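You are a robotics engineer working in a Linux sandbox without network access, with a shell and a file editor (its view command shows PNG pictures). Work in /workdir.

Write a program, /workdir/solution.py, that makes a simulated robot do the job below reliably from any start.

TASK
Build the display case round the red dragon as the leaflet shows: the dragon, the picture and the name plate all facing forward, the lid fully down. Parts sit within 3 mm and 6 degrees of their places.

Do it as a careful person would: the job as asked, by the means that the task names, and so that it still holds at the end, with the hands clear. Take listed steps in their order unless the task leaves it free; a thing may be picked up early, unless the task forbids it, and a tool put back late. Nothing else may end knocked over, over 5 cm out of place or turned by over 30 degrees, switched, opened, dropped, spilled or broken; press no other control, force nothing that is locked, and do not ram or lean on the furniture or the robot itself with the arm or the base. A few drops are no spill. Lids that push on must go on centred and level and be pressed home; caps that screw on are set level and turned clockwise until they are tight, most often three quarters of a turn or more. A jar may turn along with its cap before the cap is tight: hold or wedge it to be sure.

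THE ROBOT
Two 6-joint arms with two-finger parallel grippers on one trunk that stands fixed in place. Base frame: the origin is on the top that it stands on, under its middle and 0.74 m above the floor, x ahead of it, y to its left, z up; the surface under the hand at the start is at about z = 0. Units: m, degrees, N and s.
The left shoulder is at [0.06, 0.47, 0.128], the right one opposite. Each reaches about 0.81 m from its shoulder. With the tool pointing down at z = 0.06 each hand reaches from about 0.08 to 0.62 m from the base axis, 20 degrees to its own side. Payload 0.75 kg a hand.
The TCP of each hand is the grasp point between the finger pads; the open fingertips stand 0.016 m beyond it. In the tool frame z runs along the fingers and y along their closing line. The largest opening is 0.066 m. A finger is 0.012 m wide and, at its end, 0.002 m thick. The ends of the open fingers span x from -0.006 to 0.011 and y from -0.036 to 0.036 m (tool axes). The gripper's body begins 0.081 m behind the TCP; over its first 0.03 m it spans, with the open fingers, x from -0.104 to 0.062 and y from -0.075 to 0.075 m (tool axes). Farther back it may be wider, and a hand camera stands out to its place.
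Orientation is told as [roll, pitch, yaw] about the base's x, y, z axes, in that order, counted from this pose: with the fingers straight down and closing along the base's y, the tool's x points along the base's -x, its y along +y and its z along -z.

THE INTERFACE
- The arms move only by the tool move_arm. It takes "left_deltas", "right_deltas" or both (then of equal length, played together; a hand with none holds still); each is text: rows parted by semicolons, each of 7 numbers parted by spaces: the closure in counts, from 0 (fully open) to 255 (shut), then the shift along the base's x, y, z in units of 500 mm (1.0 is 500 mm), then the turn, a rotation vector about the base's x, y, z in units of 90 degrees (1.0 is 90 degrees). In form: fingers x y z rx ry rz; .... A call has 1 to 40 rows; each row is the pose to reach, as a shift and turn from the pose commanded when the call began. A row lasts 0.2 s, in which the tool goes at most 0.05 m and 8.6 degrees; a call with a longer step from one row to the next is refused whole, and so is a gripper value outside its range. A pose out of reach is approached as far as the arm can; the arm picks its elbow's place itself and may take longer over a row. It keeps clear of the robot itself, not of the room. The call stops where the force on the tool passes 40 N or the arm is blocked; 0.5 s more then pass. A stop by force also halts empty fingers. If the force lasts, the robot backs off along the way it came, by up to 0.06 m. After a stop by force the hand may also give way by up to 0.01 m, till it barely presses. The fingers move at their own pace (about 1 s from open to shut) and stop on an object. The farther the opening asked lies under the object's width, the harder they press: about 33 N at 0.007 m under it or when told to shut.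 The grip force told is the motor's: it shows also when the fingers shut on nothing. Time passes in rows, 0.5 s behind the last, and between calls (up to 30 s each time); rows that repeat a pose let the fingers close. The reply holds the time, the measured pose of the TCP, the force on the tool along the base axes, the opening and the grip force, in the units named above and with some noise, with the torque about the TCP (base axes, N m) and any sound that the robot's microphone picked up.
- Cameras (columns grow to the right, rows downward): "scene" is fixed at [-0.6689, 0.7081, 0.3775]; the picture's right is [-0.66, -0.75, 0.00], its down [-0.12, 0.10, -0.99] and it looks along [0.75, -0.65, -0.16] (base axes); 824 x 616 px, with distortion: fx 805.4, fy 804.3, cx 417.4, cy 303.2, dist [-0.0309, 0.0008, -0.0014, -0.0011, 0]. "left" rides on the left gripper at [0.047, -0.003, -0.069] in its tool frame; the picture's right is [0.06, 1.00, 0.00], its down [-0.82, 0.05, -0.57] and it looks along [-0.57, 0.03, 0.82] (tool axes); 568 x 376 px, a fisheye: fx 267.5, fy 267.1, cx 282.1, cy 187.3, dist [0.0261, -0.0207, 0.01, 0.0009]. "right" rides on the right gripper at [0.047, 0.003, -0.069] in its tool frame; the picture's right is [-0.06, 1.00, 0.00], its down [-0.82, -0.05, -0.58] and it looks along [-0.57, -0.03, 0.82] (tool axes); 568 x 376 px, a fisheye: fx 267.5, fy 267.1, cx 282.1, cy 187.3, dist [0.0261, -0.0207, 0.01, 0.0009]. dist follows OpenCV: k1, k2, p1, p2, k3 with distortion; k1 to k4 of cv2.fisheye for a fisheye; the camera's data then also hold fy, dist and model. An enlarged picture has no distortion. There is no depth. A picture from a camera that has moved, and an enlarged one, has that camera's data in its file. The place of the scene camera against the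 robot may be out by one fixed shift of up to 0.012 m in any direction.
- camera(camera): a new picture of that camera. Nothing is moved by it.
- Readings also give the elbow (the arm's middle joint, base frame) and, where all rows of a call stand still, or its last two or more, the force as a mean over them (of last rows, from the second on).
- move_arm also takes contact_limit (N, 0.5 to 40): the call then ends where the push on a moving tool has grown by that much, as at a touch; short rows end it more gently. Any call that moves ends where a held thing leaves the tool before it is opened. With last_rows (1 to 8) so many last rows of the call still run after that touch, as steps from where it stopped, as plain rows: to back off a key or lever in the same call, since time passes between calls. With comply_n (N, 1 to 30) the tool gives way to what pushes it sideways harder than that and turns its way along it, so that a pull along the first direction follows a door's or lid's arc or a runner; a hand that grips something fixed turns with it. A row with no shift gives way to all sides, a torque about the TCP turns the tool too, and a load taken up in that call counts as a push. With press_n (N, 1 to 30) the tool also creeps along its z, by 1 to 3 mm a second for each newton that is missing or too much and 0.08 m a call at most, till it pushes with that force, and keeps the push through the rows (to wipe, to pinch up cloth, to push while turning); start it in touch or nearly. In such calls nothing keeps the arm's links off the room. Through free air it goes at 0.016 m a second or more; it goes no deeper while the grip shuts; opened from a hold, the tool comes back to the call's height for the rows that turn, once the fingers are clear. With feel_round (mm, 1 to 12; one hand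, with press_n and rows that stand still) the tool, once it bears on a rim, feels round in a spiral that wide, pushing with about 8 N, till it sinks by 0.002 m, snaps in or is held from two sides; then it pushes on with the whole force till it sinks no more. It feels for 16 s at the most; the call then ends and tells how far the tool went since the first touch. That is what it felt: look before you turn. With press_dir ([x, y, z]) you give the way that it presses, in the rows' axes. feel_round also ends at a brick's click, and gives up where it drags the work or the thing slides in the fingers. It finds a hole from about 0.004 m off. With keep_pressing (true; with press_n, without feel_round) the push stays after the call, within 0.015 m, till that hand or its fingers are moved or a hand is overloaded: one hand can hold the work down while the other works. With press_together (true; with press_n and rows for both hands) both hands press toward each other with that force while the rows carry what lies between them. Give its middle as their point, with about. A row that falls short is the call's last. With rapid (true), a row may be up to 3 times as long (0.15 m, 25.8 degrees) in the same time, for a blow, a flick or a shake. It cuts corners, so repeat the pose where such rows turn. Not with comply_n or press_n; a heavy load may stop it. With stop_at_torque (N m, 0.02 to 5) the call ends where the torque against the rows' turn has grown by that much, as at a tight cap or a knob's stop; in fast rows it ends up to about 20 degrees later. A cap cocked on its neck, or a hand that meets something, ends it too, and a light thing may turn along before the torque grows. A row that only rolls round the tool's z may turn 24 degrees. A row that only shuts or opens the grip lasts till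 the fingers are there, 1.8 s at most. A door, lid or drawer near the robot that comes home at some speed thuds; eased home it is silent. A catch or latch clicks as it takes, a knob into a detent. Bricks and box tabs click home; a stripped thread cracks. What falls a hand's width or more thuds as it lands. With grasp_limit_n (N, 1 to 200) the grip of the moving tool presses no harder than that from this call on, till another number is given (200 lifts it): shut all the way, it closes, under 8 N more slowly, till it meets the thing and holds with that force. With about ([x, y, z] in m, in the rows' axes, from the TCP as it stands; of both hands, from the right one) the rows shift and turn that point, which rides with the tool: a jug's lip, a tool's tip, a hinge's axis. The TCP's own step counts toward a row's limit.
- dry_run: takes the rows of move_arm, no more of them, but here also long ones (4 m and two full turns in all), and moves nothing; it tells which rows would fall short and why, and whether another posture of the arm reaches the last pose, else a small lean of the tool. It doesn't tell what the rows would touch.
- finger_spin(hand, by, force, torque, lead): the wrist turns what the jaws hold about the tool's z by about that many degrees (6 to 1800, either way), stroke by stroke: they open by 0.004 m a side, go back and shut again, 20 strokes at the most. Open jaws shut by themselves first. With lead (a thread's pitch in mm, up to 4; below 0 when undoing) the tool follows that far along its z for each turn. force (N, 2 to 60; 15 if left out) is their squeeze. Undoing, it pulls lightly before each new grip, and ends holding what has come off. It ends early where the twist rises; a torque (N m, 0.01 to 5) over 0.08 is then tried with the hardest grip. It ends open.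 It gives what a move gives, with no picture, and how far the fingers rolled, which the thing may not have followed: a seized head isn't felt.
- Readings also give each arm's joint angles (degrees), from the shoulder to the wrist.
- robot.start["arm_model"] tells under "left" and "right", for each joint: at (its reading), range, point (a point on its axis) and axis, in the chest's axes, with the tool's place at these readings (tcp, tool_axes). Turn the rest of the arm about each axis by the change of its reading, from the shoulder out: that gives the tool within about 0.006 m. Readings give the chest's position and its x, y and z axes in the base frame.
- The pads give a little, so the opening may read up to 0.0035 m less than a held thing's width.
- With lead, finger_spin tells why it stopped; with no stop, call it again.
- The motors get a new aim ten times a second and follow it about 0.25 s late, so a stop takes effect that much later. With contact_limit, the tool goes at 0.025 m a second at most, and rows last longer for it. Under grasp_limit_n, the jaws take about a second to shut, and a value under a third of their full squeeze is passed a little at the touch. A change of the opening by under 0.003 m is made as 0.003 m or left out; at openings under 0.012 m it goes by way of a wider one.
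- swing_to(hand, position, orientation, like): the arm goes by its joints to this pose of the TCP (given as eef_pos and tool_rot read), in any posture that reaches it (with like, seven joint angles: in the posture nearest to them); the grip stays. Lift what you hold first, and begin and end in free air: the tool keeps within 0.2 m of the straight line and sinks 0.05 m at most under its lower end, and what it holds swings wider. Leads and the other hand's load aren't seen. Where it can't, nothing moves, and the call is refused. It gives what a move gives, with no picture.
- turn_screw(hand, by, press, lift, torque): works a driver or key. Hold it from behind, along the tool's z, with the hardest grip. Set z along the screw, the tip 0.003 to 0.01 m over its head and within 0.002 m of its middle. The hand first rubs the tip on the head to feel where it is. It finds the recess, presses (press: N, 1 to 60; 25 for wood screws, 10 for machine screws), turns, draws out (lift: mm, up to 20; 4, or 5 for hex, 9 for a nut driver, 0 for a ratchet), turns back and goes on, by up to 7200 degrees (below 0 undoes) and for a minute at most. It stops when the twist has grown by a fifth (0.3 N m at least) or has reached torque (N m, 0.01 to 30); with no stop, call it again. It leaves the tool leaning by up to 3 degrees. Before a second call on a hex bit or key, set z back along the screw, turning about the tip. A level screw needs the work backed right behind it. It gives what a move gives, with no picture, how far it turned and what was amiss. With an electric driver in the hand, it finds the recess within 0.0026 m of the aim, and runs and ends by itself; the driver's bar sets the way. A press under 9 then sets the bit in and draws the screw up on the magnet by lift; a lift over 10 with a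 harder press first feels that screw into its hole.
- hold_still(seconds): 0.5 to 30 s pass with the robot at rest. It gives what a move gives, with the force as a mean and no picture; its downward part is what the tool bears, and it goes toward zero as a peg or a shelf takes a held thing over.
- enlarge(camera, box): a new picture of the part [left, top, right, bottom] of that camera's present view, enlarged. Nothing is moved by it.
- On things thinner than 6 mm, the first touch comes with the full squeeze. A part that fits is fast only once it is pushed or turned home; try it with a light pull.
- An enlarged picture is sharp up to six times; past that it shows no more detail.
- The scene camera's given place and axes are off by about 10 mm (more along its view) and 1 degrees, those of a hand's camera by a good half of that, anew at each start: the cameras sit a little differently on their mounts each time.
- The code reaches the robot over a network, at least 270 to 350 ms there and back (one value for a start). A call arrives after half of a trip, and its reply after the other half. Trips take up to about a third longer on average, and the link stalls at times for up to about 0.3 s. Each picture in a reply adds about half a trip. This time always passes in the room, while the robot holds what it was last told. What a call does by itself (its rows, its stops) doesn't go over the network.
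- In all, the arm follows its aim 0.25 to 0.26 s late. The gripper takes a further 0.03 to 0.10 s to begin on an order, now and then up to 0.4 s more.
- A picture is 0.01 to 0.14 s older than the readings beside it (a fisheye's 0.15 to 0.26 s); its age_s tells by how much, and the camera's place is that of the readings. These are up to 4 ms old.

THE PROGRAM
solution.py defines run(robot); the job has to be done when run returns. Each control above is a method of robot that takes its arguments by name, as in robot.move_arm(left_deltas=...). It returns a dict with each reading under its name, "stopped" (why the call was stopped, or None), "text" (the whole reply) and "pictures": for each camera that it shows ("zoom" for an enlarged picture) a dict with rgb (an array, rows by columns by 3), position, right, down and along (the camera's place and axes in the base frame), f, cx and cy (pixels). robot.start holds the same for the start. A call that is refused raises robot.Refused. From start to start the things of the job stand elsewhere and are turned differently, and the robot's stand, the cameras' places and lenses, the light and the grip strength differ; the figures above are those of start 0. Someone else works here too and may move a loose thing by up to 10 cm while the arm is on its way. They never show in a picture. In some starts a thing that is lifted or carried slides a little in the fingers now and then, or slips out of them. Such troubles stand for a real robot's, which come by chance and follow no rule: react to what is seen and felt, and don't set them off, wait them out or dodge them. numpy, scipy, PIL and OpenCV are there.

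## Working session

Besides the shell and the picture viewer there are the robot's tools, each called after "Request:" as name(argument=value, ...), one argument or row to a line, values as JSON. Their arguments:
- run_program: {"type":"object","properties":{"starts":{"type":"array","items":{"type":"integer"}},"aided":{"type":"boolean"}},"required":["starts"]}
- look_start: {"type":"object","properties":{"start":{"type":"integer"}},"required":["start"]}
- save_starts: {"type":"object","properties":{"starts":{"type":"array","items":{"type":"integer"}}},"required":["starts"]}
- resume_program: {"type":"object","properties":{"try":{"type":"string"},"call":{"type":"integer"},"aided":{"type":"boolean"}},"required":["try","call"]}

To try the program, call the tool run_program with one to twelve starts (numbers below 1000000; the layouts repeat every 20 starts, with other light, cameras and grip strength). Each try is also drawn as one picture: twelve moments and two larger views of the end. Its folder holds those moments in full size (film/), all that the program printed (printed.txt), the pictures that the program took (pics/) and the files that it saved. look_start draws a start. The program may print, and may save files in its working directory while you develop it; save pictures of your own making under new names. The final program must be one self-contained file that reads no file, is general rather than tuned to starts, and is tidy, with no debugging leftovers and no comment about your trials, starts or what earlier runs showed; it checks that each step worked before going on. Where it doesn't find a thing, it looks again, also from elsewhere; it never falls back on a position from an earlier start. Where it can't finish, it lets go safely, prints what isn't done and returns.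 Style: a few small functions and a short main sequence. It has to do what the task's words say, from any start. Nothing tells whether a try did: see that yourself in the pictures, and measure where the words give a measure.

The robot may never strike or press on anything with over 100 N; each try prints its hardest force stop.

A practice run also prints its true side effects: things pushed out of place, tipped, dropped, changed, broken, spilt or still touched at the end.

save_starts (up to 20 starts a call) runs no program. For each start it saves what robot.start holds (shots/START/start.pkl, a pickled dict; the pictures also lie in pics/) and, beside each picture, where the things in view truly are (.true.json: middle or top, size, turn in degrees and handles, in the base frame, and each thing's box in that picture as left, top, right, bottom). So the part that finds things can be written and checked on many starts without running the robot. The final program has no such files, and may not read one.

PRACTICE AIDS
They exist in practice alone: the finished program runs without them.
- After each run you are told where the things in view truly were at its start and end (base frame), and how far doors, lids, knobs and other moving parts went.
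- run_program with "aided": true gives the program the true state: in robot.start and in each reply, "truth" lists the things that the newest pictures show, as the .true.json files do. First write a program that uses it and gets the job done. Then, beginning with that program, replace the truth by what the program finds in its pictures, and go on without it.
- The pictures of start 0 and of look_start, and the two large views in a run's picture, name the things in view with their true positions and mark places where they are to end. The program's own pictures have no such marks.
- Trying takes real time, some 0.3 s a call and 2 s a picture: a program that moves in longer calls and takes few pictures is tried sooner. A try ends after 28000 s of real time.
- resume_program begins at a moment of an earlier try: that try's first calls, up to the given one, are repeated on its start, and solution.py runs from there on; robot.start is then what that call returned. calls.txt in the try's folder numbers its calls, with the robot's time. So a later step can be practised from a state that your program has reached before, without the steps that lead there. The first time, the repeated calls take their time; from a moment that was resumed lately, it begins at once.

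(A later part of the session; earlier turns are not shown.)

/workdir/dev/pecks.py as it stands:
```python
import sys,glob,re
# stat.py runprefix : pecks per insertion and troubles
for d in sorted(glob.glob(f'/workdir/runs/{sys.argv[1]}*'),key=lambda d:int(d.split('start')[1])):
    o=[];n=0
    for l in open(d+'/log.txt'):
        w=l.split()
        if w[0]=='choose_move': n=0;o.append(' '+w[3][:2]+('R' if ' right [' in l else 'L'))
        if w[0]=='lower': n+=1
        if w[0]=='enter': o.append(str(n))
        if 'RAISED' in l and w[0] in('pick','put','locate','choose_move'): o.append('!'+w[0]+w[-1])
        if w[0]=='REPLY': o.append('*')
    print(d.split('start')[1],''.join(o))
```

Request:
run_program(
  starts=[3,6,7,8,10,14,16,5],
  aided=true,
)

```text
start 3: the program ran to its end; ended at 559 s after 350 calls; force stops 0; side effects: none; picture: runs/022_start3/film.png
truly, at the start (base frame, m): dragon figurine middle [0.203, -0.027, 0.049], turned 2.0 degrees; name plate middle [0.254, -0.161, 0.02], turned -117.0 degrees; backdrop panel middle [0.429, 0.18, 0.058], turned -90.0 degrees; acrylic pane middle [0.369, 0.18, 0.058], turned -90.0 degrees; acrylic pane middle [0.309, 0.18, 0.058], turned -90.0 degrees; acrylic pane middle [0.249, 0.18, 0.058], turned -90.0 degrees; case lid middle [0.395, -0.19, 0.025], turned -90.0 degrees; case plinth middle [0.336, -0.005, 0.073], turned -90.0 degrees; work board middle [0.34, -0.005, 0.016], turned -90.0 degrees; display case leaflet middle [0.6, -0.005, 0.133], turned -90.0 degrees
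truly, at the end (base frame, m): dragon figurine middle [0.35, -0.007, 0.075], turned -90.0 degrees; name plate middle [0.274, -0.005, 0.043], turned -90.0 degrees; backdrop panel middle [0.4, -0.005, 0.088], turned -90.0 degrees; acrylic pane middle [0.35, 0.045, 0.088], turned 0.0 degrees; acrylic pane middle [0.3, -0.005, 0.088], turned -90.0 degrees; acrylic pane middle [0.35, -0.055, 0.088], turned 180.0 degrees; case lid middle [0.35, -0.005, 0.147], turned 90.0 degrees
The display case is built.

start 6: the program ran to its end; ended at 652 s after 400 calls; force stops 0; side effects: none; picture: runs/022_start6/film.png
truly, at the start (base frame, m): dragon figurine middle [0.077, -0.108, 0.044], turned -108.0 degrees; name plate middle [0.133, -0.176, 0.02], turned -66.0 degrees; backdrop panel middle [0.329, 0.23, 0.058], turned -90.0 degrees; acrylic pane middle [0.269, 0.23, 0.058], turned -90.0 degrees; acrylic pane middle [0.209, 0.23, 0.058], turned -90.0 degrees; acrylic pane middle [0.149, 0.23, 0.058], turned -90.0 degrees; case lid middle [0.259, -0.153, 0.025], turned -99.0 degrees; display case leaflet middle [0.505, 0.026, 0.133], turned -90.0 degrees; case plinth middle [0.236, 0.045, 0.073], turned -90.0 degrees; work board middle [0.24, 0.045, 0.016], turned -90.0 degrees
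truly, at the end (base frame, m): dragon figurine middle [0.251, 0.044, 0.075], turned -90.0 degrees; name plate middle [0.174, 0.046, 0.043], turned -90.0 degrees; backdrop panel middle [0.3, 0.045, 0.088], turned -90.0 degrees; acrylic pane middle [0.25, 0.095, 0.088], turned 0.0 degrees; acrylic pane middle [0.2, 0.045, 0.088], turned 90.0 degrees; acrylic pane middle [0.25, -0.005, 0.088], turned 0.0 degrees; case lid middle [0.259, -0.153, 0.025], turned -99.0 degrees
Stopped: the plinth was not found. Not in place: right pane, lid.

start 7: the program ran to its end; ended at 542 s after 329 calls; force stops 0; side effects: none; picture: runs/022_start7/film.png
truly, at the start (base frame, m): dragon figurine middle [0.167, -0.288, 0.049], turned -11.0 degrees; name plate middle [0.218, -0.201, 0.02], turned -174.0 degrees; backdrop panel middle [0.379, 0.08, 0.058], turned -90.0 degrees; acrylic pane middle [0.319, 0.08, 0.058], turned -90.0 degrees; acrylic pane middle [0.259, 0.08, 0.058], turned -90.0 degrees; acrylic pane middle [0.199, 0.08, 0.058], turned -90.0 degrees; case lid middle [0.366, -0.327, 0.025], turned -168.0 degrees; case plinth middle [0.286, -0.105, 0.073], turned -90.0 degrees; work board middle [0.29, -0.105, 0.016], turned -90.0 degrees; display case leaflet middle [0.556, -0.116, 0.133], turned -91.0 degrees
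truly, at the end (base frame, m): dragon figurine middle [0.3, -0.106, 0.075], turned -90.0 degrees; name plate middle [0.224, -0.105, 0.043], turned -90.0 degrees; backdrop panel middle [0.35, -0.105, 0.088], turned -90.0 degrees; acrylic pane middle [0.3, -0.055, 0.088], turned -180.0 degrees; acrylic pane middle [0.25, -0.105, 0.088], turned 90.0 degrees; acrylic pane middle [0.3, -0.155, 0.088], turned -180.0 degrees; case lid middle [0.301, -0.104, 0.147], turned 90.0 degrees; case plinth middle [0.286, -0.105, 0.073], turned -90.0 degrees; work board middle [0.29, -0.105, 0.016], turned -90.0 degrees
The display case is built.

start 8: the program ran to its end; ended at 1071 s after 644 calls; force stops 0; side effects: none; picture: runs/022_start8/film.png
truly, at the start (base frame, m): dragon figurine middle [0.207, 0.026, 0.049], turned 119.0 degrees; name plate middle [0.201, -0.093, 0.02], turned 144.0 degrees; backdrop panel middle [0.429, 0.18, 0.058], turned -90.0 degrees; acrylic pane middle [0.369, 0.18, 0.058], turned -90.0 degrees; acrylic pane middle [0.309, 0.18, 0.058], turned -90.0 degrees; acrylic pane middle [0.249, 0.18, 0.058], turned -90.0 degrees; case lid middle [0.411, -0.184, 0.025], turned -77.0 degrees; case plinth middle [0.336, -0.005, 0.073], turned -90.0 degrees; work board middle [0.34, -0.005, 0.016], turned -90.0 degrees; display case leaflet middle [0.6, -0.005, 0.133], turned -90.0 degrees
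truly, at the end (base frame, m): dragon figurine middle [0.337, -0.032, 0.075], turned -101.0 degrees; name plate middle [0.262, -0.017, 0.043], turned -102.0 degrees; backdrop panel middle [0.386, -0.042, 0.088], turned -101.0 degrees; acrylic pane middle [0.347, 0.017, 0.088], turned 169.0 degrees; acrylic pane middle [0.288, -0.022, 0.088], turned -101.0 degrees; acrylic pane middle [0.163, 0.133, 0.006], turned -104.0 degrees; case lid middle [0.411, -0.184, 0.025], turned -77.0 degrees
Trying again: the name plate does not go in.
Trying again: the right arm fell short.
Trying again: the right pane is not in the fingers.
Trying again: the right pane is not in the fingers.
Trying again: the right pane is not in the fingers.
Trying again: the right pane is not in the fingers.
Trying again: the right pane is not in the fingers.
Trying again: the right pane is not in the fingers.
Trying again: the right pane is not in the fingers.
Stopped: the right pane would not go into its place. Not in place: right pane, lid.

start 10: the program ran to its end; ended at 671 s after 388 calls; force stops 0; side effects: none; picture: runs/022_start10/film.png
truly, at the start (base frame, m): dragon figurine middle [0.233, -0.068, 0.049], turned -117.0 degrees; name plate middle [0.423, -0.232, 0.02], turned 170.0 degrees; backdrop panel middle [0.429, 0.23, 0.058], turned -90.0 degrees; acrylic pane middle [0.369, 0.23, 0.058], turned -90.0 degrees; acrylic pane middle [0.309, 0.23, 0.058], turned -90.0 degrees; acrylic pane middle [0.249, 0.23, 0.058], turned -90.0 degrees; case lid middle [0.403, -0.123, 0.025], turned -13.0 degrees; case plinth middle [0.336, 0.045, 0.073], turned -90.0 degrees; work board middle [0.34, 0.045, 0.016], turned -90.0 degrees; display case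 leaflet middle [0.6, 0.045, 0.133], turned -90.0 degrees
truly, at the end (base frame, m): dragon figurine middle [0.35, 0.044, 0.075], turned -91.0 degrees; name plate middle [0.274, 0.045, 0.043], turned -90.0 degrees; backdrop panel middle [0.4, 0.045, 0.088], turned -90.0 degrees; acrylic pane middle [0.351, 0.095, 0.088], turned -180.0 degrees; acrylic pane middle [0.301, 0.045, 0.088], turned -90.0 degrees; acrylic pane middle [0.351, -0.005, 0.088], turned 0.0 degrees; case lid middle [0.403, -0.123, 0.025], turned -13.0 degrees
Trying again: the right arm was stopped: stopped in row 4 (right hand): the held thing left the tool; the commanded pose is now the measured one.
Stopped: the plinth was not found. Not in place: right pane, lid.

start 14: the program ran to its end; ended at 617 s after 397 calls; force stops 0; side effects: none; picture: runs/022_start14/film.png
truly, at the start (base frame, m): dragon figurine middle [0.328, -0.284, 0.049], turned -107.0 degrees; name plate middle [0.134, -0.223, 0.02], turned -150.0 degrees; backdrop panel middle [0.329, 0.18, 0.058], turned -90.0 degrees; acrylic pane middle [0.269, 0.18, 0.058], turned -90.0 degrees; acrylic pane middle [0.209, 0.18, 0.058], turned -90.0 degrees; acrylic pane middle [0.149, 0.18, 0.058], turned -90.0 degrees; case lid middle [0.271, -0.165, 0.025], turned 88.0 degrees; display case leaflet middle [0.505, 0.043, 0.133], turned -89.0 degrees; case plinth middle [0.236, -0.005, 0.073], turned -90.0 degrees; work board middle [0.24, -0.005, 0.016], turned -90.0 degrees
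truly, at the end (base frame, m): dragon figurine middle [0.251, -0.005, 0.075], turned -90.0 degrees; name plate middle [0.174, -0.005, 0.043], turned -90.0 degrees; backdrop panel middle [0.3, -0.005, 0.088], turned -90.0 degrees; acrylic pane middle [0.25, 0.045, 0.088], turned -180.0 degrees; acrylic pane middle [0.2, -0.005, 0.088], turned 90.0 degrees; acrylic pane middle [0.25, -0.055, 0.088], turned -180.0 degrees; case lid middle [0.249, -0.005, 0.147], turned 0.0 degrees
The display case is built.

start 16: the program ran to its end; ended at 633 s after 362 calls; force stops 0; side effects: none; picture: runs/022_start16/film.png
truly, at the start (base frame, m): dragon figurine middle [0.169, -0.182, 0.049], turned 173.0 degrees; name plate middle [0.142, -0.092, 0.018], turned 158.0 degrees; backdrop panel middle [0.379, 0.23, 0.058], turned -90.0 degrees; acrylic pane middle [0.319, 0.23, 0.058], turned -90.0 degrees; acrylic pane middle [0.259, 0.23, 0.058], turned -90.0 degrees; acrylic pane middle [0.199, 0.23, 0.058], turned -90.0 degrees; case lid middle [0.35, -0.168, 0.025], turned -80.0 degrees; case plinth middle [0.286, 0.045, 0.073], turned -90.0 degrees; work board middle [0.29, 0.045, 0.016], turned -90.0 degrees; display case leaflet middle [0.553, -0.006, 0.133], turned -90.0 degrees
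truly, at the end (base frame, m): dragon figurine middle [0.3, 0.044, 0.075], turned -90.0 degrees; name plate middle [0.224, 0.045, 0.043], turned -90.0 degrees; backdrop panel middle [0.35, 0.045, 0.088], turned -90.0 degrees; acrylic pane middle [0.3, 0.095, 0.088], turned 0.0 degrees; acrylic pane middle [0.25, 0.045, 0.088], turned 90.0 degrees; acrylic pane middle [0.3, -0.005, 0.088], turned 0.0 degrees; case lid middle [0.301, 0.046, 0.147], turned -180.0 degrees
The display case is built.

start 5: the program ran to its end; ended at 663 s after 378 calls; force stops 0; side effects: none; picture: runs/022_start5/film.png
truly, at the start (base frame, m): dragon figurine middle [0.29, -0.32, 0.014], turned 174.0 degrees; name plate middle [0.206, -0.162, 0.02], turned -90.0 degrees; backdrop panel middle [0.379, 0.23, 0.058], turned -90.0 degrees; acrylic pane middle [0.319, 0.23, 0.058], turned -90.0 degrees; acrylic pane middle [0.259, 0.23, 0.058], turned -90.0 degrees; acrylic pane middle [0.199, 0.23, 0.058], turned -90.0 degrees; case lid middle [0.345, -0.14, 0.025], turned -90.0 degrees; case plinth middle [0.286, 0.045, 0.073], turned -90.0 degrees; work board middle [0.29, 0.045, 0.016], turned -90.0 degrees; display case leaflet middle [0.55, 0.045, 0.133], turned -90.0 degrees
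truly, at the end (base frame, m): dragon figurine middle [0.302, 0.044, 0.075], turned -90.0 degrees; name plate middle [0.224, 0.045, 0.043], turned -90.0 degrees; backdrop panel middle [0.35, 0.045, 0.088], turned -90.0 degrees; acrylic pane middle [0.3, 0.095, 0.088], turned -180.0 degrees; acrylic pane middle [0.25, 0.045, 0.088], turned 90.0 degrees; acrylic pane middle [0.3, -0.005, 0.088], turned 0.0 degrees; case lid middle [0.299, 0.046, 0.147], turned -180.0 degrees
The display case is built.
```

```bash
cd /workdir && cat dev/lg; python3 dev/pecks.py 022; tail -30 runs/022_start6/log.txt | cut -c1-220
```

```text
sed 's/  */ /g; s/\. / /g; s/\.\]/]/g; s/\[ /[/g; s/check_hold/H/; s/look_again/L/' /workdir/runs/$1/log.txt
3  drR1 naR1 baL3 leL1 frL4 riR1 liR1
5  drR1 naR9 baL2 leL1 frL1 riL1 liR1
6  drR2 naR9 baL1 leL1 frL1 riL5!locate110
7  drR1 naR4 baR1 leR1 frR1 riR1 liR1
8  drR1 naL19!put65 naL2 baL1 leL5 frL1 riR5!put125!put126 riR!pick131 riR!pick136 riR!pick141 riR!pick146 riR!pick151 riR!pick156 riR!pick161
10  drL2 naR!pick45 naR4 baL1 leL3 frL1 riL2!locate117
14  drR4 naR1 baL1 leL2 frL1 riR1 liR5 liR1
16  drR1 naR4 baL2 leL3 frL1 riL1 liR1
  locate c302 v82 plinth [ 0.1  0.3 -0.   0.   0.  -0.1]
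  choose_move c302 v82 right pane left [  0.   0.  69.   0. -15. -90.] 0.003 [ 10.  -49.2  38.    0.   -0.   89.9] 0.1
   travel c303 v82 [-1.  1. -1.]
   look_again c304 v83 loc1 j1.0 m0.41 [-90. 185.   8.   0.  -1.   0.] 
   look_again c306 v84 loc1 j0.8 m0.41 [-90. 185.   8.   0.  -1.   0.] 
   look_again c308 v85 loc1 j0.6 m0.41 [-90. 185.   8.   0.  -1.   0.] 
   check_hold c311 v86 loc1 j0.7 m0.41 at [-90.3 184.9  57.4  -0.3  -1.2  -0.1] tip [-0.   0.4 67.9] gap 2.0 
  pick c311 v86
   travel c312 v86 [0. 2. 1.]
   check_hold c313 v87 loc1 j2.1 m0.41 at [ 10.2 -47.4 161.1  -0.   -0.2  89.6] tip [-0.   0.4 67.9] gap 2.0 
    check_hold c317 v88 loc1 j0.4 m0.41 at [  9.5 -48.9 157.7   0.   -0.2  89.9] tip [-0.   0.4 67.9] gap 2.0 
    lower c327 v88 0.7,0.1,-0.2@102.9 0.9,0.2,-0.3@99.4 0.8,0.0,-0.2@99.2 1.0,-0.3,-0.2@99.0
    check_hold c329 v89 loc1 j0.9 m0.41 at [  9.5 -49.7 144.8  -0.    0.3  90. ] tip [-0.   0.4 67.9] gap 2.0 
    lower c334 v89 -0.6,-0.4,0.1@101.9 -0.1,-0.9,0.1@99.2 -0.2,-0.3,0.2@97.6 -0.2,-0.3,0.1@97.6
    check_hold c336 v90 loc1 j0.4 m0.41 at [  9.4 -48.1 145.3   0.1  -0.   89.6] tip [-0.   0.4 67.9] gap 2.0 
    lower c341 v90 -0.2,0.5,0.2@100.8 0.1,-0.2,0.1@98.7 0.3,-0.6,0.2@98.3 0.2,-0.6,0.1@98.3
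    check_hold c343 v91 loc1 j0.6 m0.41 at [ 10.3 -50.1 147.8  -0.    0.2  89.9] tip [-0.   0.4 67.9] gap 2.0 
    lower c348 v91 0.3,0.5,-0.1@101.9 0.7,0.6,-0.2@98.9 0.5,0.2,-0.2@98.6 0.5,0.1,-0.1@98.5
    check_hold c350 v92 loc1 j0.4 m0.41 at [  7.8 -49.3 144.8   0.1  -0.   90. ] tip [-0.   0.4 67.9] gap 2.0 
    lower c355 v92 -0.3,-0.1,0.2@101.8 0.1,-0.2,0.2@99.2 0.4,-0.3,0.1@96.8 0.2,0.1,0.1@94.3
   enter c355 v92
   lower c365 v92 0.6,-1.2,-0.1@7.1 0.7,-1.3,-0.1@3.7 0.7,-1.3,-0.1@0.5 1.2,-2.1,-0.1@-0.1
  put c367 v92
   inspect c371 v94 plinth False [10.  0. 36.] m0.34 [-0.1 -0.  -0.2 -0.3  0.2 -0. ] 
   travel c375 v96 [ 0. -1.  2.]
   travel c379 v98 [-1.  0. -4.]
   travel c383 v100 [ 0. -0.  2.]
   travel c390 v104 [-2.  0. -3.]
   locate RAISED Failed('the plinth was not found') call 399 v 110
  travel c400 v110 [-0. -1.  1.]
```

View /workdir/runs/022_start8/film.png

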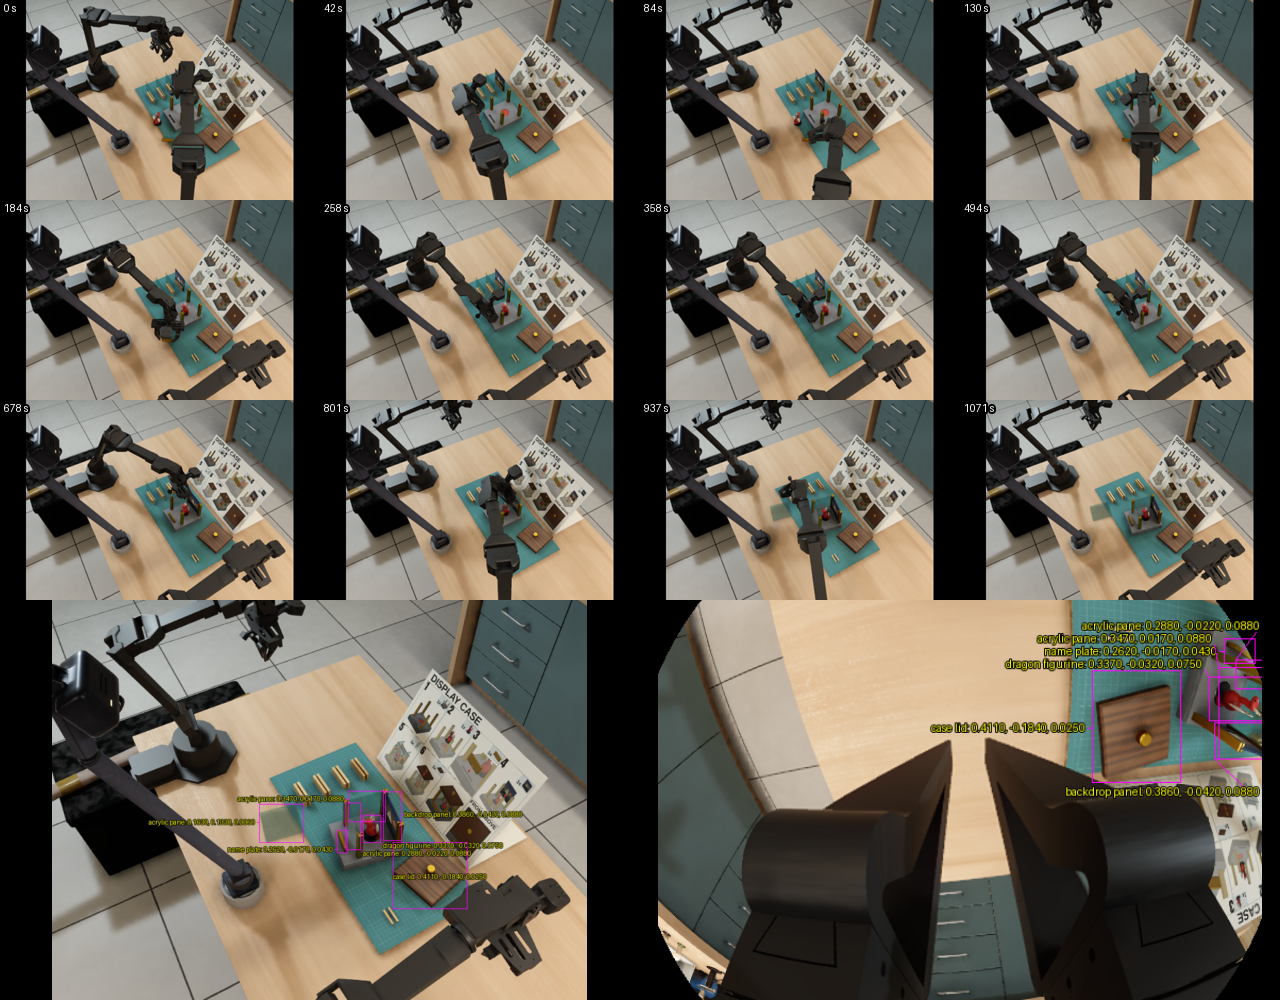

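```bash
cd /workdir && sh dev/lg 022_start8 | cut -c1-170 | sed -n 1,135p
```

```text
 calibrate c6 v4
 calibrate c12 v9
 travel c13 v9 [-1 -1 -1]
 inspect c17 v11 plinth True [10 0 36] m0.47 [0 0.1 -0.3 0.3 0.2 -0 ] 
 locate c17 v11 plinth [0 0.1 -0.3 0.3 0.2 -0 ]
 inspect c24 v15 dragon False [7 -4 43] m0.15 [35.5 2.7 34.6 -153.5 -79.4 140 ] 
 inspect c28 v17 dragon True [-132 25 43] m0.73 [-131.9 30.1 7.8 -0.1 0.3 -150.6] 
 locate c28 v17 dragon [-132 29.9 8 -0 0 -150.7]
 inspect c41 v25 name plate True [-138 -86 20] m0.83 [-138.7 -87.7 8 0 0.8 -125.7] 
 locate c41 v25 name plate [-138.9 -88 8 0 0 -125.6]
 inspect c48 v29 lid False [-136 -92 39] m0.11 [-139.4 -87.6 -14.4 7.1 -6.7 -1.2] 
 inspect c52 v31 lid True [66 -179 39] m0.86 [71.1 -179 8 0 -0.1 13.3] 
 locate c52 v31 lid [71.1 -179 8 0 -0 13.3]
 choose_move c52 v31 dragon right [-7 0 48 0 -0 180] 0.012 [10.1 -0.1 33.6 0.3 0.2 -0 ] 0.004
 travel c53 v31 [1 2 2]
 L c54 v32 loc1 j0.8 m0.75 [-131.8 30.1 7.9 -0 0.3 -150.7] 
 L c58 v33 loc1 j0.2 m0.75 [-131.9 30.1 7.9 -0 0.3 -150.6] 
 L c60 v34 loc1 j0.7 m0.76 [-131.8 30.1 7.8 -0 0.3 -150.7] 
 H c63 v35 loc1 j1.2 m0.81 at [-132.6 30 27.7 0.9 0.7 -149.6] tip [-6.5 -0 47 ] gap 11.1 
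 pick c63 v35
 travel c64 v35 [-2 0 5]
 H c65 v36 loc1 j0.5 m0.80 at [5.8 0.5 63.6 0.6 4.1 -5.2] tip [-6.5 0 48.9] gap 10.9 
 H c70 v37 loc1 j0.4 m0.78 at [9.2 -0.3 47.1 0.2 0.3 -0.3] tip [-6.6 0 48.8] gap 10.9 
 track_plinth c70 v37 m0.77 [-0.1 0 0.1]
 lower c76 v37 -0.9,0.2,-0.3@5.2 -0.6,0.7,-0.3@3.0 -0.4,1.1,-0.3@1.6 -0.5,1.3,-0.3@0.6
 enter c76 v37
 lower c77 v37 0.1,1.3,-0.0@0.6
 put c79 v37
 inspect c83 v39 dragon True [9 -0 69] m0.72 [9.9 0.8 33.9 0.2 0.1 0.2] 
 locate c83 v39 dragon [9.9 0.8 33.9 0.2 0.1 0.2]
 inspect c87 v41 plinth True [10 -0 36] m0.55 [-0 0.1 -0.4 -0.1 -0.3 -0.1] 
 locate c87 v41 plinth [-0 0 -0 -0 0 -0]
 choose_move c87 v41 name plate left [0.3 0 10.6 0 -20 0 ] 0.056 [-66 0.1 31 -0 0 -0 ] 0.007
 travel c88 v41 [-1 -1 -6]
 travel c90 v41 [0 -1 4]
 L c91 v42 loc1 j6.8 m0.81 [-138.8 -87.7 8 0 0.7 -125.7] 
 L c94 v43 loc1 j0.5 m0.81 [-138.8 -87.8 8 0 0.6 -125.7] 
 L c96 v44 loc0 j0.7 m0.79 [-138.8 -87.7 7.9 -0.1 0.7 -125.7] 
 H c99 v45 loc0 j0.5 m0.84 at [-143.4 -88.6 22.7 -0.6 1.5 -125.9] tip [-1.1 -0.2 6.3] gap 55.1 
 pick c99 v45
 travel c100 v45 [-2 -1 -4]
 H c101 v46 loc1 j1.5 m0.89 at [-66.8 -2.3 57.2 -0.4 1.7 0.6] tip [-2 -0.8 7.3] gap 55.1 
 H c106 v47 loc1 j0.8 m0.87 at [-64.6 0.5 47.5 0.1 0.1 0.3] tip [-2.1 -0.9 7.3] gap 55.1 
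 track_plinth c106 v47 m0.60 [-0.1 0.1 0.1]
 lower c113 v47 1.3,0.5,0.3@6.2 1.4,0.0,0.3@4.7 1.9,0.1,0.4@3.0 1.9,0.1,0.4@2.9
 H c115 v48 loc1 j0.5 m0.88 at [-66.4 0.3 45.7 -0 0 -0.1] tip [-1.9 -0.8 7.3] gap 55.1 
 track_plinth c115 v48 m0.59 [-0.2 -0.1 0 ]
 lower c121 v48 -0.4,0.3,-0.2@7.1 0.1,-0.1,-0.2@5.8 2.0,0.7,-0.1@3.3 2.0,0.7,-0.2@3.3
 H c123 v49 loc1 j0.4 m0.88 at [-67.6 0.7 46.1 0.3 0 -0.1] tip [-2 -0.8 7.3] gap 55.1 
 track_plinth c123 v49 m0.57 [-0.2 0.1 0.1]
 lower c128 v49 -1.2,0.2,-0.1@9.0 -1.3,0.4,-0.2@7.1 -0.8,-0.4,-0.3@6.0 -0.3,-0.6,-0.3@6.1
 H c130 v50 loc1 j0.4 m0.89 at [-66.2 2.3 43 0.2 -0 0 ] tip [-2 -0.8 7.3] gap 55.1 
 track_plinth c130 v50 m0.62 [-0.1 0.1 0.1]
 lower c135 v50 -0.4,0.8,-0.0@8.8 -0.3,0.3,-0.1@6.7 1.0,0.1,-0.2@4.8 1.2,0.1,-0.1@4.6
 H c137 v51 loc1 j0.6 m0.87 at [-67.2 0.9 45.3 0.2 -0.1 0.2] tip [-1.9 -0.8 7.2] gap 55.1 
 track_plinth c137 v51 m0.59 [-0.1 0.1 0.1]
 lower c142 v51 -1.0,0.6,0.0@9.1 -1.1,0.5,0.0@7.0 -0.6,-0.2,-0.1@5.6 -0.2,-0.6,-0.1@5.6
 H c144 v52 loc1 j0.3 m0.89 at [-68.1 0.6 48 -0.4 2.4 -0.4] tip [0.5 -0.2 6.1] gap 55.1 
 track_plinth c144 v52 m0.60 [-0 -0.1 -0 ]
 lower c149 v52 4.8,2.3,0.7@10.9 4.6,2.1,0.6@8.2 4.8,1.8,0.6@7.1 5.2,1.4,0.5@7.0
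 H c151 v53 loc1 j0.3 m0.89 at [-68.6 -1 47.6 0.3 -3.3 0.3] tip [-0.8 -0.3 6.3] gap 55.1 
 track_plinth c151 v53 m0.61 [-0.1 -0.2 -0.1]
 lower c156 v53 -4.4,-0.9,-0.1@10.5 -4.2,-0.8,-0.3@8.1 -4.1,-0.9,-0.3@6.7 -4.1,-0.9,-0.3@6.7
 H c158 v54 loc1 j0.5 m0.93 at [-66.9 -1.2 46.9 0.4 1.9 0.1] tip [-0 -0.2 6.2] gap 55.1 
 track_plinth c158 v54 m0.62 [-0 -0.1 -0 ]
 lower c161 v54 3.7,0.7,0.4@9.3 4.3,1.0,0.6@9.2 4.2,1.2,0.6@7.8
 H c163 v55 loc1 j0.3 m0.90 at [-72 -2.3 51.4 0.7 -0.4 0.3] tip [-0.2 -0.3 6.2] gap 55.1 
 track_plinth c163 v55 m0.57 [-0.1 0.1 0 ]
 lower c170 v55 -4.5,-1.9,-0.4@9.9 -4.1,-2.4,-0.4@7.2 -3.5,-3.0,-0.4@7.2 -3.4,-3.0,-0.5@7.2
 H c172 v56 loc1 j0.5 m0.89 at [-65.1 1.5 46.7 -0.6 -1.1 -1.2] tip [-1.9 -0.7 7.1] gap 55.1 
 track_plinth c172 v56 m0.61 [-0 0.2 0.1]
 lower c175 v56 -0.9,5.0,-0.3@6.8 -1.1,5.0,-0.1@6.5 -0.8,3.6,-0.1@6.1
 H c177 v57 loc1 j0.7 m0.88 at [-64 -4.6 51.1 -0.9 -0 0.2] tip [-1.9 -0.7 7.1] gap 55.1 
 track_plinth c177 v57 m0.50 [-0.6 0.1 -0.3]
 lower c184 v57 0.9,-4.2,0.4@11.0 1.0,-3.8,0.5@7.5 1.3,-4.5,0.4@5.6 2.0,-5.5,0.3@5.7
 H c186 v58 loc1 j0.8 m0.89 at [-67.1 1.4 46.2 0.3 0.2 -0.6] tip [-1.8 -0.7 7.1] gap 55.1 
 track_plinth c186 v58 m0.60 [0.1 0 0 ]
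 lower c192 v58 0.4,-0.3,-0.1@8.3 0.3,-0.2,0.0@5.6 0.7,-0.3,-0.1@4.8 1.3,-0.5,-0.0@3.4
 H c194 v59 loc1 j0.5 m0.88 at [-64.6 -1.9 47.6 0.1 -0.2 -0.3] tip [-2 -0.8 7.2] gap 55.1 
 track_plinth c194 v59 m0.59 [0.2 0.2 0 ]
 lower c200 v59 0.5,-1.0,-0.2@7.5 0.6,0.2,-0.2@5.3 0.7,0.2,-0.1@5.2 1.3,0.6,-0.1@4.5
 H c202 v60 loc1 j0.4 m0.88 at [-67.8 0.8 47.1 -0.6 0.1 -0.1] tip [-2 -0.8 7 ] gap 55.1 
 track_plinth c202 v60 m0.58 [0.1 -0.2 -0.1]
 lower c206 v60 -1.4,2.8,0.3@9.8 -1.6,3.7,0.4@7.5 -1.4,2.6,0.2@6.0 -1.0,1.5,0.2@5.8
 H c208 v61 loc1 j0.4 m0.88 at [-65.2 -3.6 49.2 -0.5 -0.6 -0.7] tip [-2 -0.8 7 ] gap 55.1 
 track_plinth c208 v61 m0.59 [0 0.2 -0 ]
 lower c215 v61 0.6,-4.6,-0.5@8.3 0.7,-4.9,-0.6@6.0 1.5,-5.8,-0.5@5.6 1.7,-5.9,-0.4@5.5
 H c217 v62 loc1 j0.5 m0.87 at [-67.2 1.2 45.9 -0.1 -0 0 ] tip [-1.9 -0.8 6.9] gap 55.1 
 track_plinth c217 v62 m0.61 [0.1 -0 -0 ]
 lower c222 v62 -0.5,-0.1,-0.0@10.5 -0.7,0.0,-0.0@7.5 -0.7,0.5,-0.1@6.1 -0.2,-0.4,-0.0@5.9
 H c224 v63 loc1 j0.5 m0.85 at [-66.6 -0.4 48.5 0.3 -1.4 0.1] tip [-0.9 -0.2 5.9] gap 55.1 
 track_plinth c224 v63 m0.60 [0.1 -0.1 -0 ]
 lower c230 v63 -0.3,1.6,0.1@8.2 -0.6,1.1,-0.1@5.6 -0.2,0.9,-0.1@4.0 -0.2,0.9,0.0@4.0
 H c232 v64 loc1 j0.7 m0.88 at [-68.6 -1.4 45.3 0.1 3.6 0.1] tip [0.6 -0.1 5.8] gap 55.1 
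 track_plinth c232 v64 m0.59 [-0.2 0.2 0 ]
 lower c236 v64 5.4,2.3,0.9@10.5 5.7,3.1,0.8@8.9 5.8,2.4,0.6@7.2 5.8,2.3,0.6@6.9
 H c238 v65 loc1 j0.1 m0.88 at [-69.5 -0.1 48.4 0.1 -3.6 -0.1] tip [-0.7 -0.2 5.9] gap 55.1 
 track_plinth c238 v65 m0.61 [0 0 -0]
 lower c243 v65 -5.4,1.3,-0.4@9.9 -5.3,0.2,-0.4@7.8 -4.9,-0.9,-0.5@7.0 -4.7,-1.1,-0.5@7.1
 enter RAISED Failed('the name plate does not go in') call 243 v 65
 put RAISED Failed('the name plate does not go in') call 243 v 65
 H c244 v66 loc1 j0.4 m0.85 at [-69.4 -0.1 38.4 -0.5 -0.8 -1.1] tip [-0.8 -0.2 5.9] gap 55.1 
 travel c245 v66 [-2 -2 3]
 H c246 v67 loc1 j0.6 m0.91 at [-140.7 -91.4 29.8 0.2 3.1 -126.2] tip [-2.3 -0.8 10.8] gap 55.1 
 H c249 v68 loc0 j0.6 m0.84 at [-139.5 -87.6 29.3 -0.1 0.4 -126.1] tip [-2.3 -1 10.9] gap 55.1 
 lower c255 v68 1.2,0.6,0.3@11.2 1.5,0.4,0.2@5.9 1.9,0.0,0.2@3.2 2.1,-0.6,0.2@0.1
 put c257 v68
 travel c259 v68 [-0 -3 -3]
 inspect c266 v72 name plate True [-139 -88 20] m0.83 [-136.1 -85.9 8.1 0 0.6 -125.4] 
 locate c266 v72 name plate [-136.2 -86.1 8 -0 0 -125.4]
 inspect c270 v74 plinth True [10 0 36] m0.51 [0 0.2 -0.2 0.2 -0.3 -0 ] 
 locate c270 v74 plinth [0.1 0.1 -0 -0 0 0.1]
 choose_move c270 v74 name plate left [0.3 0 10.6 0 -20 0 ] 0.056 [-65.9 -0 31 -0 0 0.1] 0.007
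 travel c271 v74 [-2 -0 -6]
 travel c273 v74 [-0 1 3]
 L c274 v75 loc1 j0.5 m0.81 [-136.1 -85.9 8.1 -0 0.6 -125.4] 
 L c278 v76 loc1 j0.2 m0.81 [-136.1 -85.9 8 0 0.6 -125.4] 
 L c280 v77 loc0 j0.8 m0.78 [-136 -85.9 7.9 0 0.7 -125.4] 
 H c283 v78 loc0 j0.5 m0.89 at [-137.8 -85.9 24.5 -0.4 -1.4 -124.7] tip [0 -0.5 13.8] gap 55.1 
 pick c283 v78
 travel c284 v78 [-4 -1 -1]
 H c285 v79 loc1 j0.8 m0.90 at [-69.9 -2.1 58.9 -0.3 0 0 ] tip [0.1 -0.6 16.5] gap 55.1 
 H c289 v80 loc1 j1.0 m0.90 at [-67.1 0.9 45.7 0.8 -0 0.7] tip [1.1 0 15.5] gap 55.1 
 track_plinth c289 v80 m0.62 [-0.2 0 -0 ]
 lower c294 v80 0.6,1.1,0.6@10.1 1.4,1.5,0.5@8.4 1.1,1.1,0.4@6.9 1.1,0.4,0.3@6.4
 H c296 v81 loc1 j0.3 m0.89 at [-66.8 0.2 48.2 -0.4 -0.4 -0.7] tip [1.1 -0 15.5] gap 55.1 
 track_plinth c296 v81 m0.65 [0.1 0 -0 ]
 lower c302 v81 -0.2,0.7,-0.3@9.3 -0.1,0.3,-0.3@6.1 0.3,0.2,-0.2@3.6 -0.0,0.3,-0.3@0.5
 enter c302 v81
 lower c303 v81 0.2,0.1,-0.2@0.4
 put c305 v81
 inspect c312 v85 name plate True [-66 0 43] m0.86 [-65.5 0.3 31 -0 -0.9 -0.4] 
 locate c312 v85 name plate [-65.5 0.3 31 -0 -0.9 -0.4]
 inspect c316 v87 plinth True [10 0 36] m0.46 [0.2 0.1 -0.3 -0.3 0.2 -0.2] 
 locate c316 v87 plinth [0.2 0.1 -0.3 -0.3 0.2 -0.2]
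```

```bash
cd /workdir && sh dev/lg 022_start8 | cut -c1-170 | sed -n 136,215p
```

```text
 choose_move c316 v87 backdrop left [0 0 77 0 -30 -90] 0.003 [59.9 0.1 37.5 -0.3 0.2 -0.2] 0.1
 travel c317 v87 [1 1 1]
 L c318 v88 loc1 j0.6 m0.46 [90 185 8 0 -1 0] 
 L c321 v89 loc1 j0.3 m0.46 [90 185 8 0 -1 0] 
 L c323 v90 loc1 j0.6 m0.46 [90 185 8 0 -1 0] 
 H c326 v91 loc1 j0.7 m0.46 at [86.2 184.2 53.2 -0.1 -0.4 -0 ] tip [-0 -0.5 76 ] gap 1.9 
 pick c326 v91
 travel c327 v91 [-0 -3 1]
 H c328 v92 loc1 j2.6 m0.46 at [61.4 -5.5 163.5 -1 0.1 -0.1] tip [-0 -0.5 76 ] gap 1.9 
 H c332 v93 loc1 j0.4 m0.46 at [60.5 -0.1 159.7 -0.5 0.2 -0.4] tip [-0 -0.5 76 ] gap 1.9 
 lower c341 v93 -0.6,-0.0,-0.4@103.1 -1.4,0.6,-0.2@100.9 -0.5,-0.3,-0.2@100.4 -0.2,-0.0,-0.3@94.1
 enter c341 v93
 lower c352 v93 -0.1,-0.8,-0.1@5.6 -0.4,-0.9,-0.2@2.3 0.1,-1.1,-0.2@0.4 0.2,-1.9,-0.2@0.1
 put c354 v93
 inspect c358 v95 plinth True [10 0 36] m0.44 [-0.1 0 -0.3 -0.1 -0.3 -0 ] 
 locate c358 v95 plinth [-0.8 0.2 -0 0 -0 -0 ]
 choose_move c358 v95 left pane left [0 0 69 0 -10 90] 0.003 [9.2 49.7 38 0 0 -90 ] 0.1
 travel c359 v95 [-1 -0 -3]
 L c360 v96 loc1 j0.5 m0.44 [30 185 8 0 -1 0] 
 L c363 v97 loc1 j0.3 m0.44 [30 185 8 0 -1 0] 
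 L c365 v98 loc1 j1.0 m0.44 [30 185 8 0 -1 0] 
 H c368 v99 loc1 j0.5 m0.44 at [30 186.9 54.5 0.4 -0.7 0.2] tip [0 1.4 68.4] gap 1.9 
 pick c368 v99
 travel c369 v99 [1 4 0]
 H c370 v100 loc1 j1.0 m0.44 at [11.2 53 162.8 0.7 -0.1 -90 ] tip [0 1.4 68.4] gap 1.9 
 H c375 v101 loc1 j0.4 m0.44 at [9.9 50.2 161.6 0.2 -0.2 -90.1] tip [0 1.4 68.4] gap 1.9 
 lower c385 v101 -0.4,-0.3,-0.3@101.6 -0.0,-0.5,-0.4@98.9 0.2,-0.8,-0.4@98.8 0.6,-1.0,-0.4@98.5
 H c387 v102 loc1 j0.5 m0.44 at [9.7 49.2 148.1 0.2 -0.3 -90.1] tip [0 1.4 68.4] gap 1.9 
 lower c392 v102 -0.7,-1.2,-0.1@102.7 -0.6,-1.3,-0.2@99.9 -0.5,-1.6,-0.3@99.7 -0.3,-1.8,-0.4@99.6
 H c394 v103 loc1 j0.3 m0.44 at [9.5 48.9 149.5 -0 0 -89.5] tip [0 1.4 68.4] gap 1.9 
 lower c400 v103 -0.0,-0.2,0.4@102.1 -0.1,0.1,0.2@98.9 -0.1,0.1,0.2@98.9 0.1,-0.1,0.2@98.9
 H c402 v104 loc1 j0.9 m0.44 at [10.3 51.9 146.8 -0 -0 -89.9] tip [0 1.4 68.4] gap 1.9 
 lower c407 v104 0.3,0.6,0.1@103.6 0.0,0.2,0.1@99.9 -0.2,0.6,0.1@99.2 0.6,-0.1,-0.0@98.7
 H c409 v105 loc1 j0.3 m0.44 at [11 49.9 145.3 0 -0.2 -89.9] tip [0 1.4 68.4] gap 1.9 
 lower c414 v105 -0.2,0.7,0.0@100.9 -0.4,0.5,0.1@99.0 -0.2,0.5,-0.1@96.0 -0.1,0.3,-0.1@93.9
 enter c414 v105
 lower c423 v105 -0.2,-0.5,-0.3@9.8 -0.2,-0.8,-0.2@6.3 -0.1,-0.8,-0.2@2.4 -0.2,-0.9,-0.3@-0.2
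 put c425 v105
 inspect c429 v107 plinth True [9 0 36] m0.44 [-0.3 -0.2 -0.8 -0.5 0.3 -0.2] 
 locate c429 v107 plinth [-0.3 -0.2 -0.8 -0.5 0.3 -0.2]
 choose_move c429 v107 front pane left [0 0 69 -0 10 90] 0.003 [-39.6 0.2 37.5 -0.5 0.3 -0.2] 0.1
 travel c430 v107 [-1 0 0]
 L c431 v108 loc1 j0.4 m0.44 [-30 185 8 0 -1 0] 
 L c435 v109 loc1 j0.3 m0.44 [-30 185 8 0 -1 0] 
 L c437 v110 loc1 j0.2 m0.44 [-30 185 8 0 -1 0] 
 H c440 v111 loc1 j0.3 m0.44 at [-31.2 186.3 55.1 0.1 -1.2 -0.2] tip [0 0.3 68.1] gap 1.9 
 pick c440 v111
 travel c441 v111 [-2 0 0]
 H c442 v112 loc1 j0.5 m0.44 at [-41.5 0.1 161.4 -0.6 0.5 -0.2] tip [0 0.3 68.1] gap 1.9 
 H c446 v113 loc1 j0.5 m0.44 at [-39.6 1.6 156.8 -0.6 0.2 -0.3] tip [0 0.3 68.1] gap 1.9 
 lower c456 v113 -0.0,2.0,-0.6@101.5 -0.1,0.8,-0.5@99.3 -0.2,0.7,-0.4@96.7 -0.2,0.5,-0.5@94.7
 enter c456 v113
 lower c466 v113 -0.4,-0.7,-0.4@7.9 -0.3,-0.8,-0.4@4.9 -0.6,-0.8,-0.5@1.1 -0.3,-1.6,-0.5@0.3
 put c468 v113
 inspect c472 v115 plinth True [10 0 35] m0.43 [0 -0.3 -0.2 0 -0.4 -0.1] 
 locate c472 v115 plinth [-0.3 -0.3 -0 -0 -0 -0.2]
 choose_move c472 v115 right pane right [0 12 77 0 -40 90] 0.003 [9.6 -49.9 38 0 -0 -90.2] 0.1
 travel c473 v115 [-1 -2 1]
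 travel c475 v115 [-3 -1 2]
 L c476 v116 loc1 j0.8 m0.43 [-90 185 8 0 -1 0] 
 L c479 v117 loc1 j0.0 m0.43 [-90 185 8 0 -1 0] 
 L c481 v118 loc1 j0.9 m0.43 [-90 185 8 0 -1 0] 
 H c484 v119 loc1 j0.7 m0.43 at [-89.1 184.5 47.8 -0.6 -1 0.2] tip [0 12.3 76.1] gap 1.9 
 pick c484 v119
 travel c485 v119 [2 2 -8]
 H c486 v120 loc1 j0.8 m0.43 at [10 -48.9 154.2 -0.6 0.1 -90.1] tip [0 12.3 76.1] gap 1.9 
 H c491 v121 loc1 j0.4 m0.43 at [9.6 -49.2 156.4 0.2 -0.1 -90.2] tip [0 12.3 76.1] gap 1.9 
 lower c500 v121 -1.1,1.5,0.4@103.1 -1.6,1.8,0.5@100.2 -0.4,2.0,0.3@99.4 0.2,2.2,0.5@99.1
 H c502 v122 loc1 j0.7 m0.43 at [11.4 -52.8 145.9 0.1 0.1 -90.6] tip [0 12.3 76.1] gap 1.9 
 lower c506 v122 1.8,-3.4,-0.5@105.2 1.0,-3.8,-0.6@102.1 0.8,-3.5,-0.5@101.5 1.1,-2.5,-0.6@100.8
 H c508 v123 loc1 j0.4 m0.43 at [8.9 -48.4 149.9 -0.1 0.3 -90.1] tip [0 12.3 76.1] gap 1.9 
 lower c515 v123 -0.8,3.3,0.1@100.7 0.2,2.8,-0.1@98.5 0.7,3.8,0.1@98.3 2.3,3.2,-0.1@97.3
 H c517 v124 loc1 j0.4 m0.43 at [9.1 -50 143.6 -0.2 -0.3 -90 ] tip [0 12.3 76.1] gap 1.9 
 lower c522 v124 -0.5,-0.2,0.3@99.3 0.0,-1.1,0.3@96.9 1.5,-0.9,0.3@96.2 2.3,-0.6,0.3@95.7
 H c524 v125 loc1 j0.4 m0.43 at [12.2 -51.2 142.7 -0.1 0.4 -90.1] tip [0 12.3 76.1] gap 1.9 
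 lower c529 v125 1.4,0.2,0.0@99.2 1.3,0.7,-0.0@96.3 1.4,1.1,0.2@95.2 2.5,1.0,0.1@94.2
 enter c529 v125
 put RAISED Failed('the right arm fell short') call 530 v 125
 H c531 v126 loc1 j0.1 m0.43 at [31.6 -50.1 94.5 3.7 1.9 -90.7] tip [0 12.3 76.1] gap 1.9 
 travel RAISED Failed('the right arm fell short') call 532 v 126
```

```bash
cd /workdir && cat dev/show.py; cat dev/tr.py; cat dev/watch.py; rm -f /tmp/a.png; python3 dev/show.py 022_start8 3 0.6 44 45 47 52 53 55
```

```text
exec(open('/workdir/dev/lib.py').read())
# show.py run cols scale idx...
V=load(sys.argv[1])['V'];ims=[];K={p.name:p for p in kit()+[Plinth()]};Pane.shape=Shape([("dark",cuboid(*np.transpose(Pane.box)))],1)
for k in sys.argv[4:]:
    if 'start' in k: V=load(k)['V'];continue
    v=V[int(k)];im=(255*(v.rgb/255.)**.75).astype(np.uint8)
    if 'ppose' in v.i:
        for x,y in v.project(K[v.i['part']].shape.edges(v,v.i['ppose'],True,v.hiders+([] if v.i["part"]=="plinth" else [(Plinth.shape,np.eye(4))]))[0]).round().astype(int): im[y:y+2,x:x+2]=(0,255,0)
    if v.i['side']=='scene': im=np.ascontiguousarray(im[24:592,128:696])
    cv2.putText(im,f"{k} {v.i.get('tag')}",(5,20),0,.7,(255,0,255),2);ims.append(im)
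save(ims,int(sys.argv[2]),scale=float(sys.argv[3]))
exec(open('/workdir/dev/lib.py').read())
# tr.py run name idx.. : truth minus estimate
d=load(sys.argv[1]);cen={'drag':(.72,-.9,40.5),'name':(0,0,12),'lid':(0,0,16.5)}
for k in map(int,sys.argv[3:]):
    i=d['views'][k];c=carry(i['ppose'],np.array([cen.get(i['part'][:4],(0,0,49.5))])*MM)[0]
    T=[t for t in i['truth'] if sys.argv[2] in t['name']]
    if not T: continue
    t=min(T,key=lambda t:norm(t['centre']-d['B']-c))
    print(k,((t['centre']-d['B']-c)/MM).round(1),'tilt',t['tilt'],round(tilt(i['ppose'])/DEG,1),t['foot_top_z'],end=' | ')
print()
import pickle
class Watch:
    """dev wrapper: keeps truth, logs odd replies, scene close-ups"""
    def __init__(s,robot):
        s.robot=robot;s.start=robot.start;s.Refused=robot.Refused;s.truth=robot.start.get('truth',[]);s.rec=[];s.last=None;s.n=0
        b=[t for t in s.truth if t['name']=='work board'];s.B=np.array(b[0]['centre'])*[1,1,0] if b else None
    def __getattr__(s,n):
        def f(**k):
            r=getattr(s.robot,n)(**k);s.last=r;s.n+=1
            if r.get('truth'): s.truth=r['truth']
            for key in r:
                if 'reach' in key or 'sound' in key or 'heard' in key: log('REPLY',s.n,key,r[key])
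            return r
        return f
    def scene(s,point,radius,tag=''):
        p=s.start['pictures']['scene'];l=carry(inv(camera_pose(p)),(np.array(point)+s.B)[None])[0]
        c=np.array([p['cx'],p['cy']])+p['f']*l[:2]/l[2];h=max(p['f']*radius/l[2],52)*np.array([1.33,1])
        c=np.clip(c,h,np.array([824,616])-h)
        z=s.enlarge(camera='scene',box=[int(x) for x in (*(c-h),*(c+h))])['pictures']['zoom']
        s.keep(View(z,rigid(-s.B)@camera_pose(z)),tag=tag,side='scene')
    def keep(s,v,**i):
        s.rec.append(dict(i,rgb=v.rgb.astype(np.uint8),f=v.focal,cx=v.centre[0],cy=v.centre[1],pose=v.pose,located=getattr(v,'located',None),truth=s.truth))

    def own(s,h,v,tag): s.keep(v,tag=tag,side=h.side,tool=h.pose,gap=h.gap,hold=h.hold)
    def dump(s): pickle.dump(dict(B=s.B,views=s.rec),open('d.pkl','wb'))
U6=np.repeat([MM,DEG],3);np.set_printoptions(precision=2,suppress=True,linewidth=200)
```

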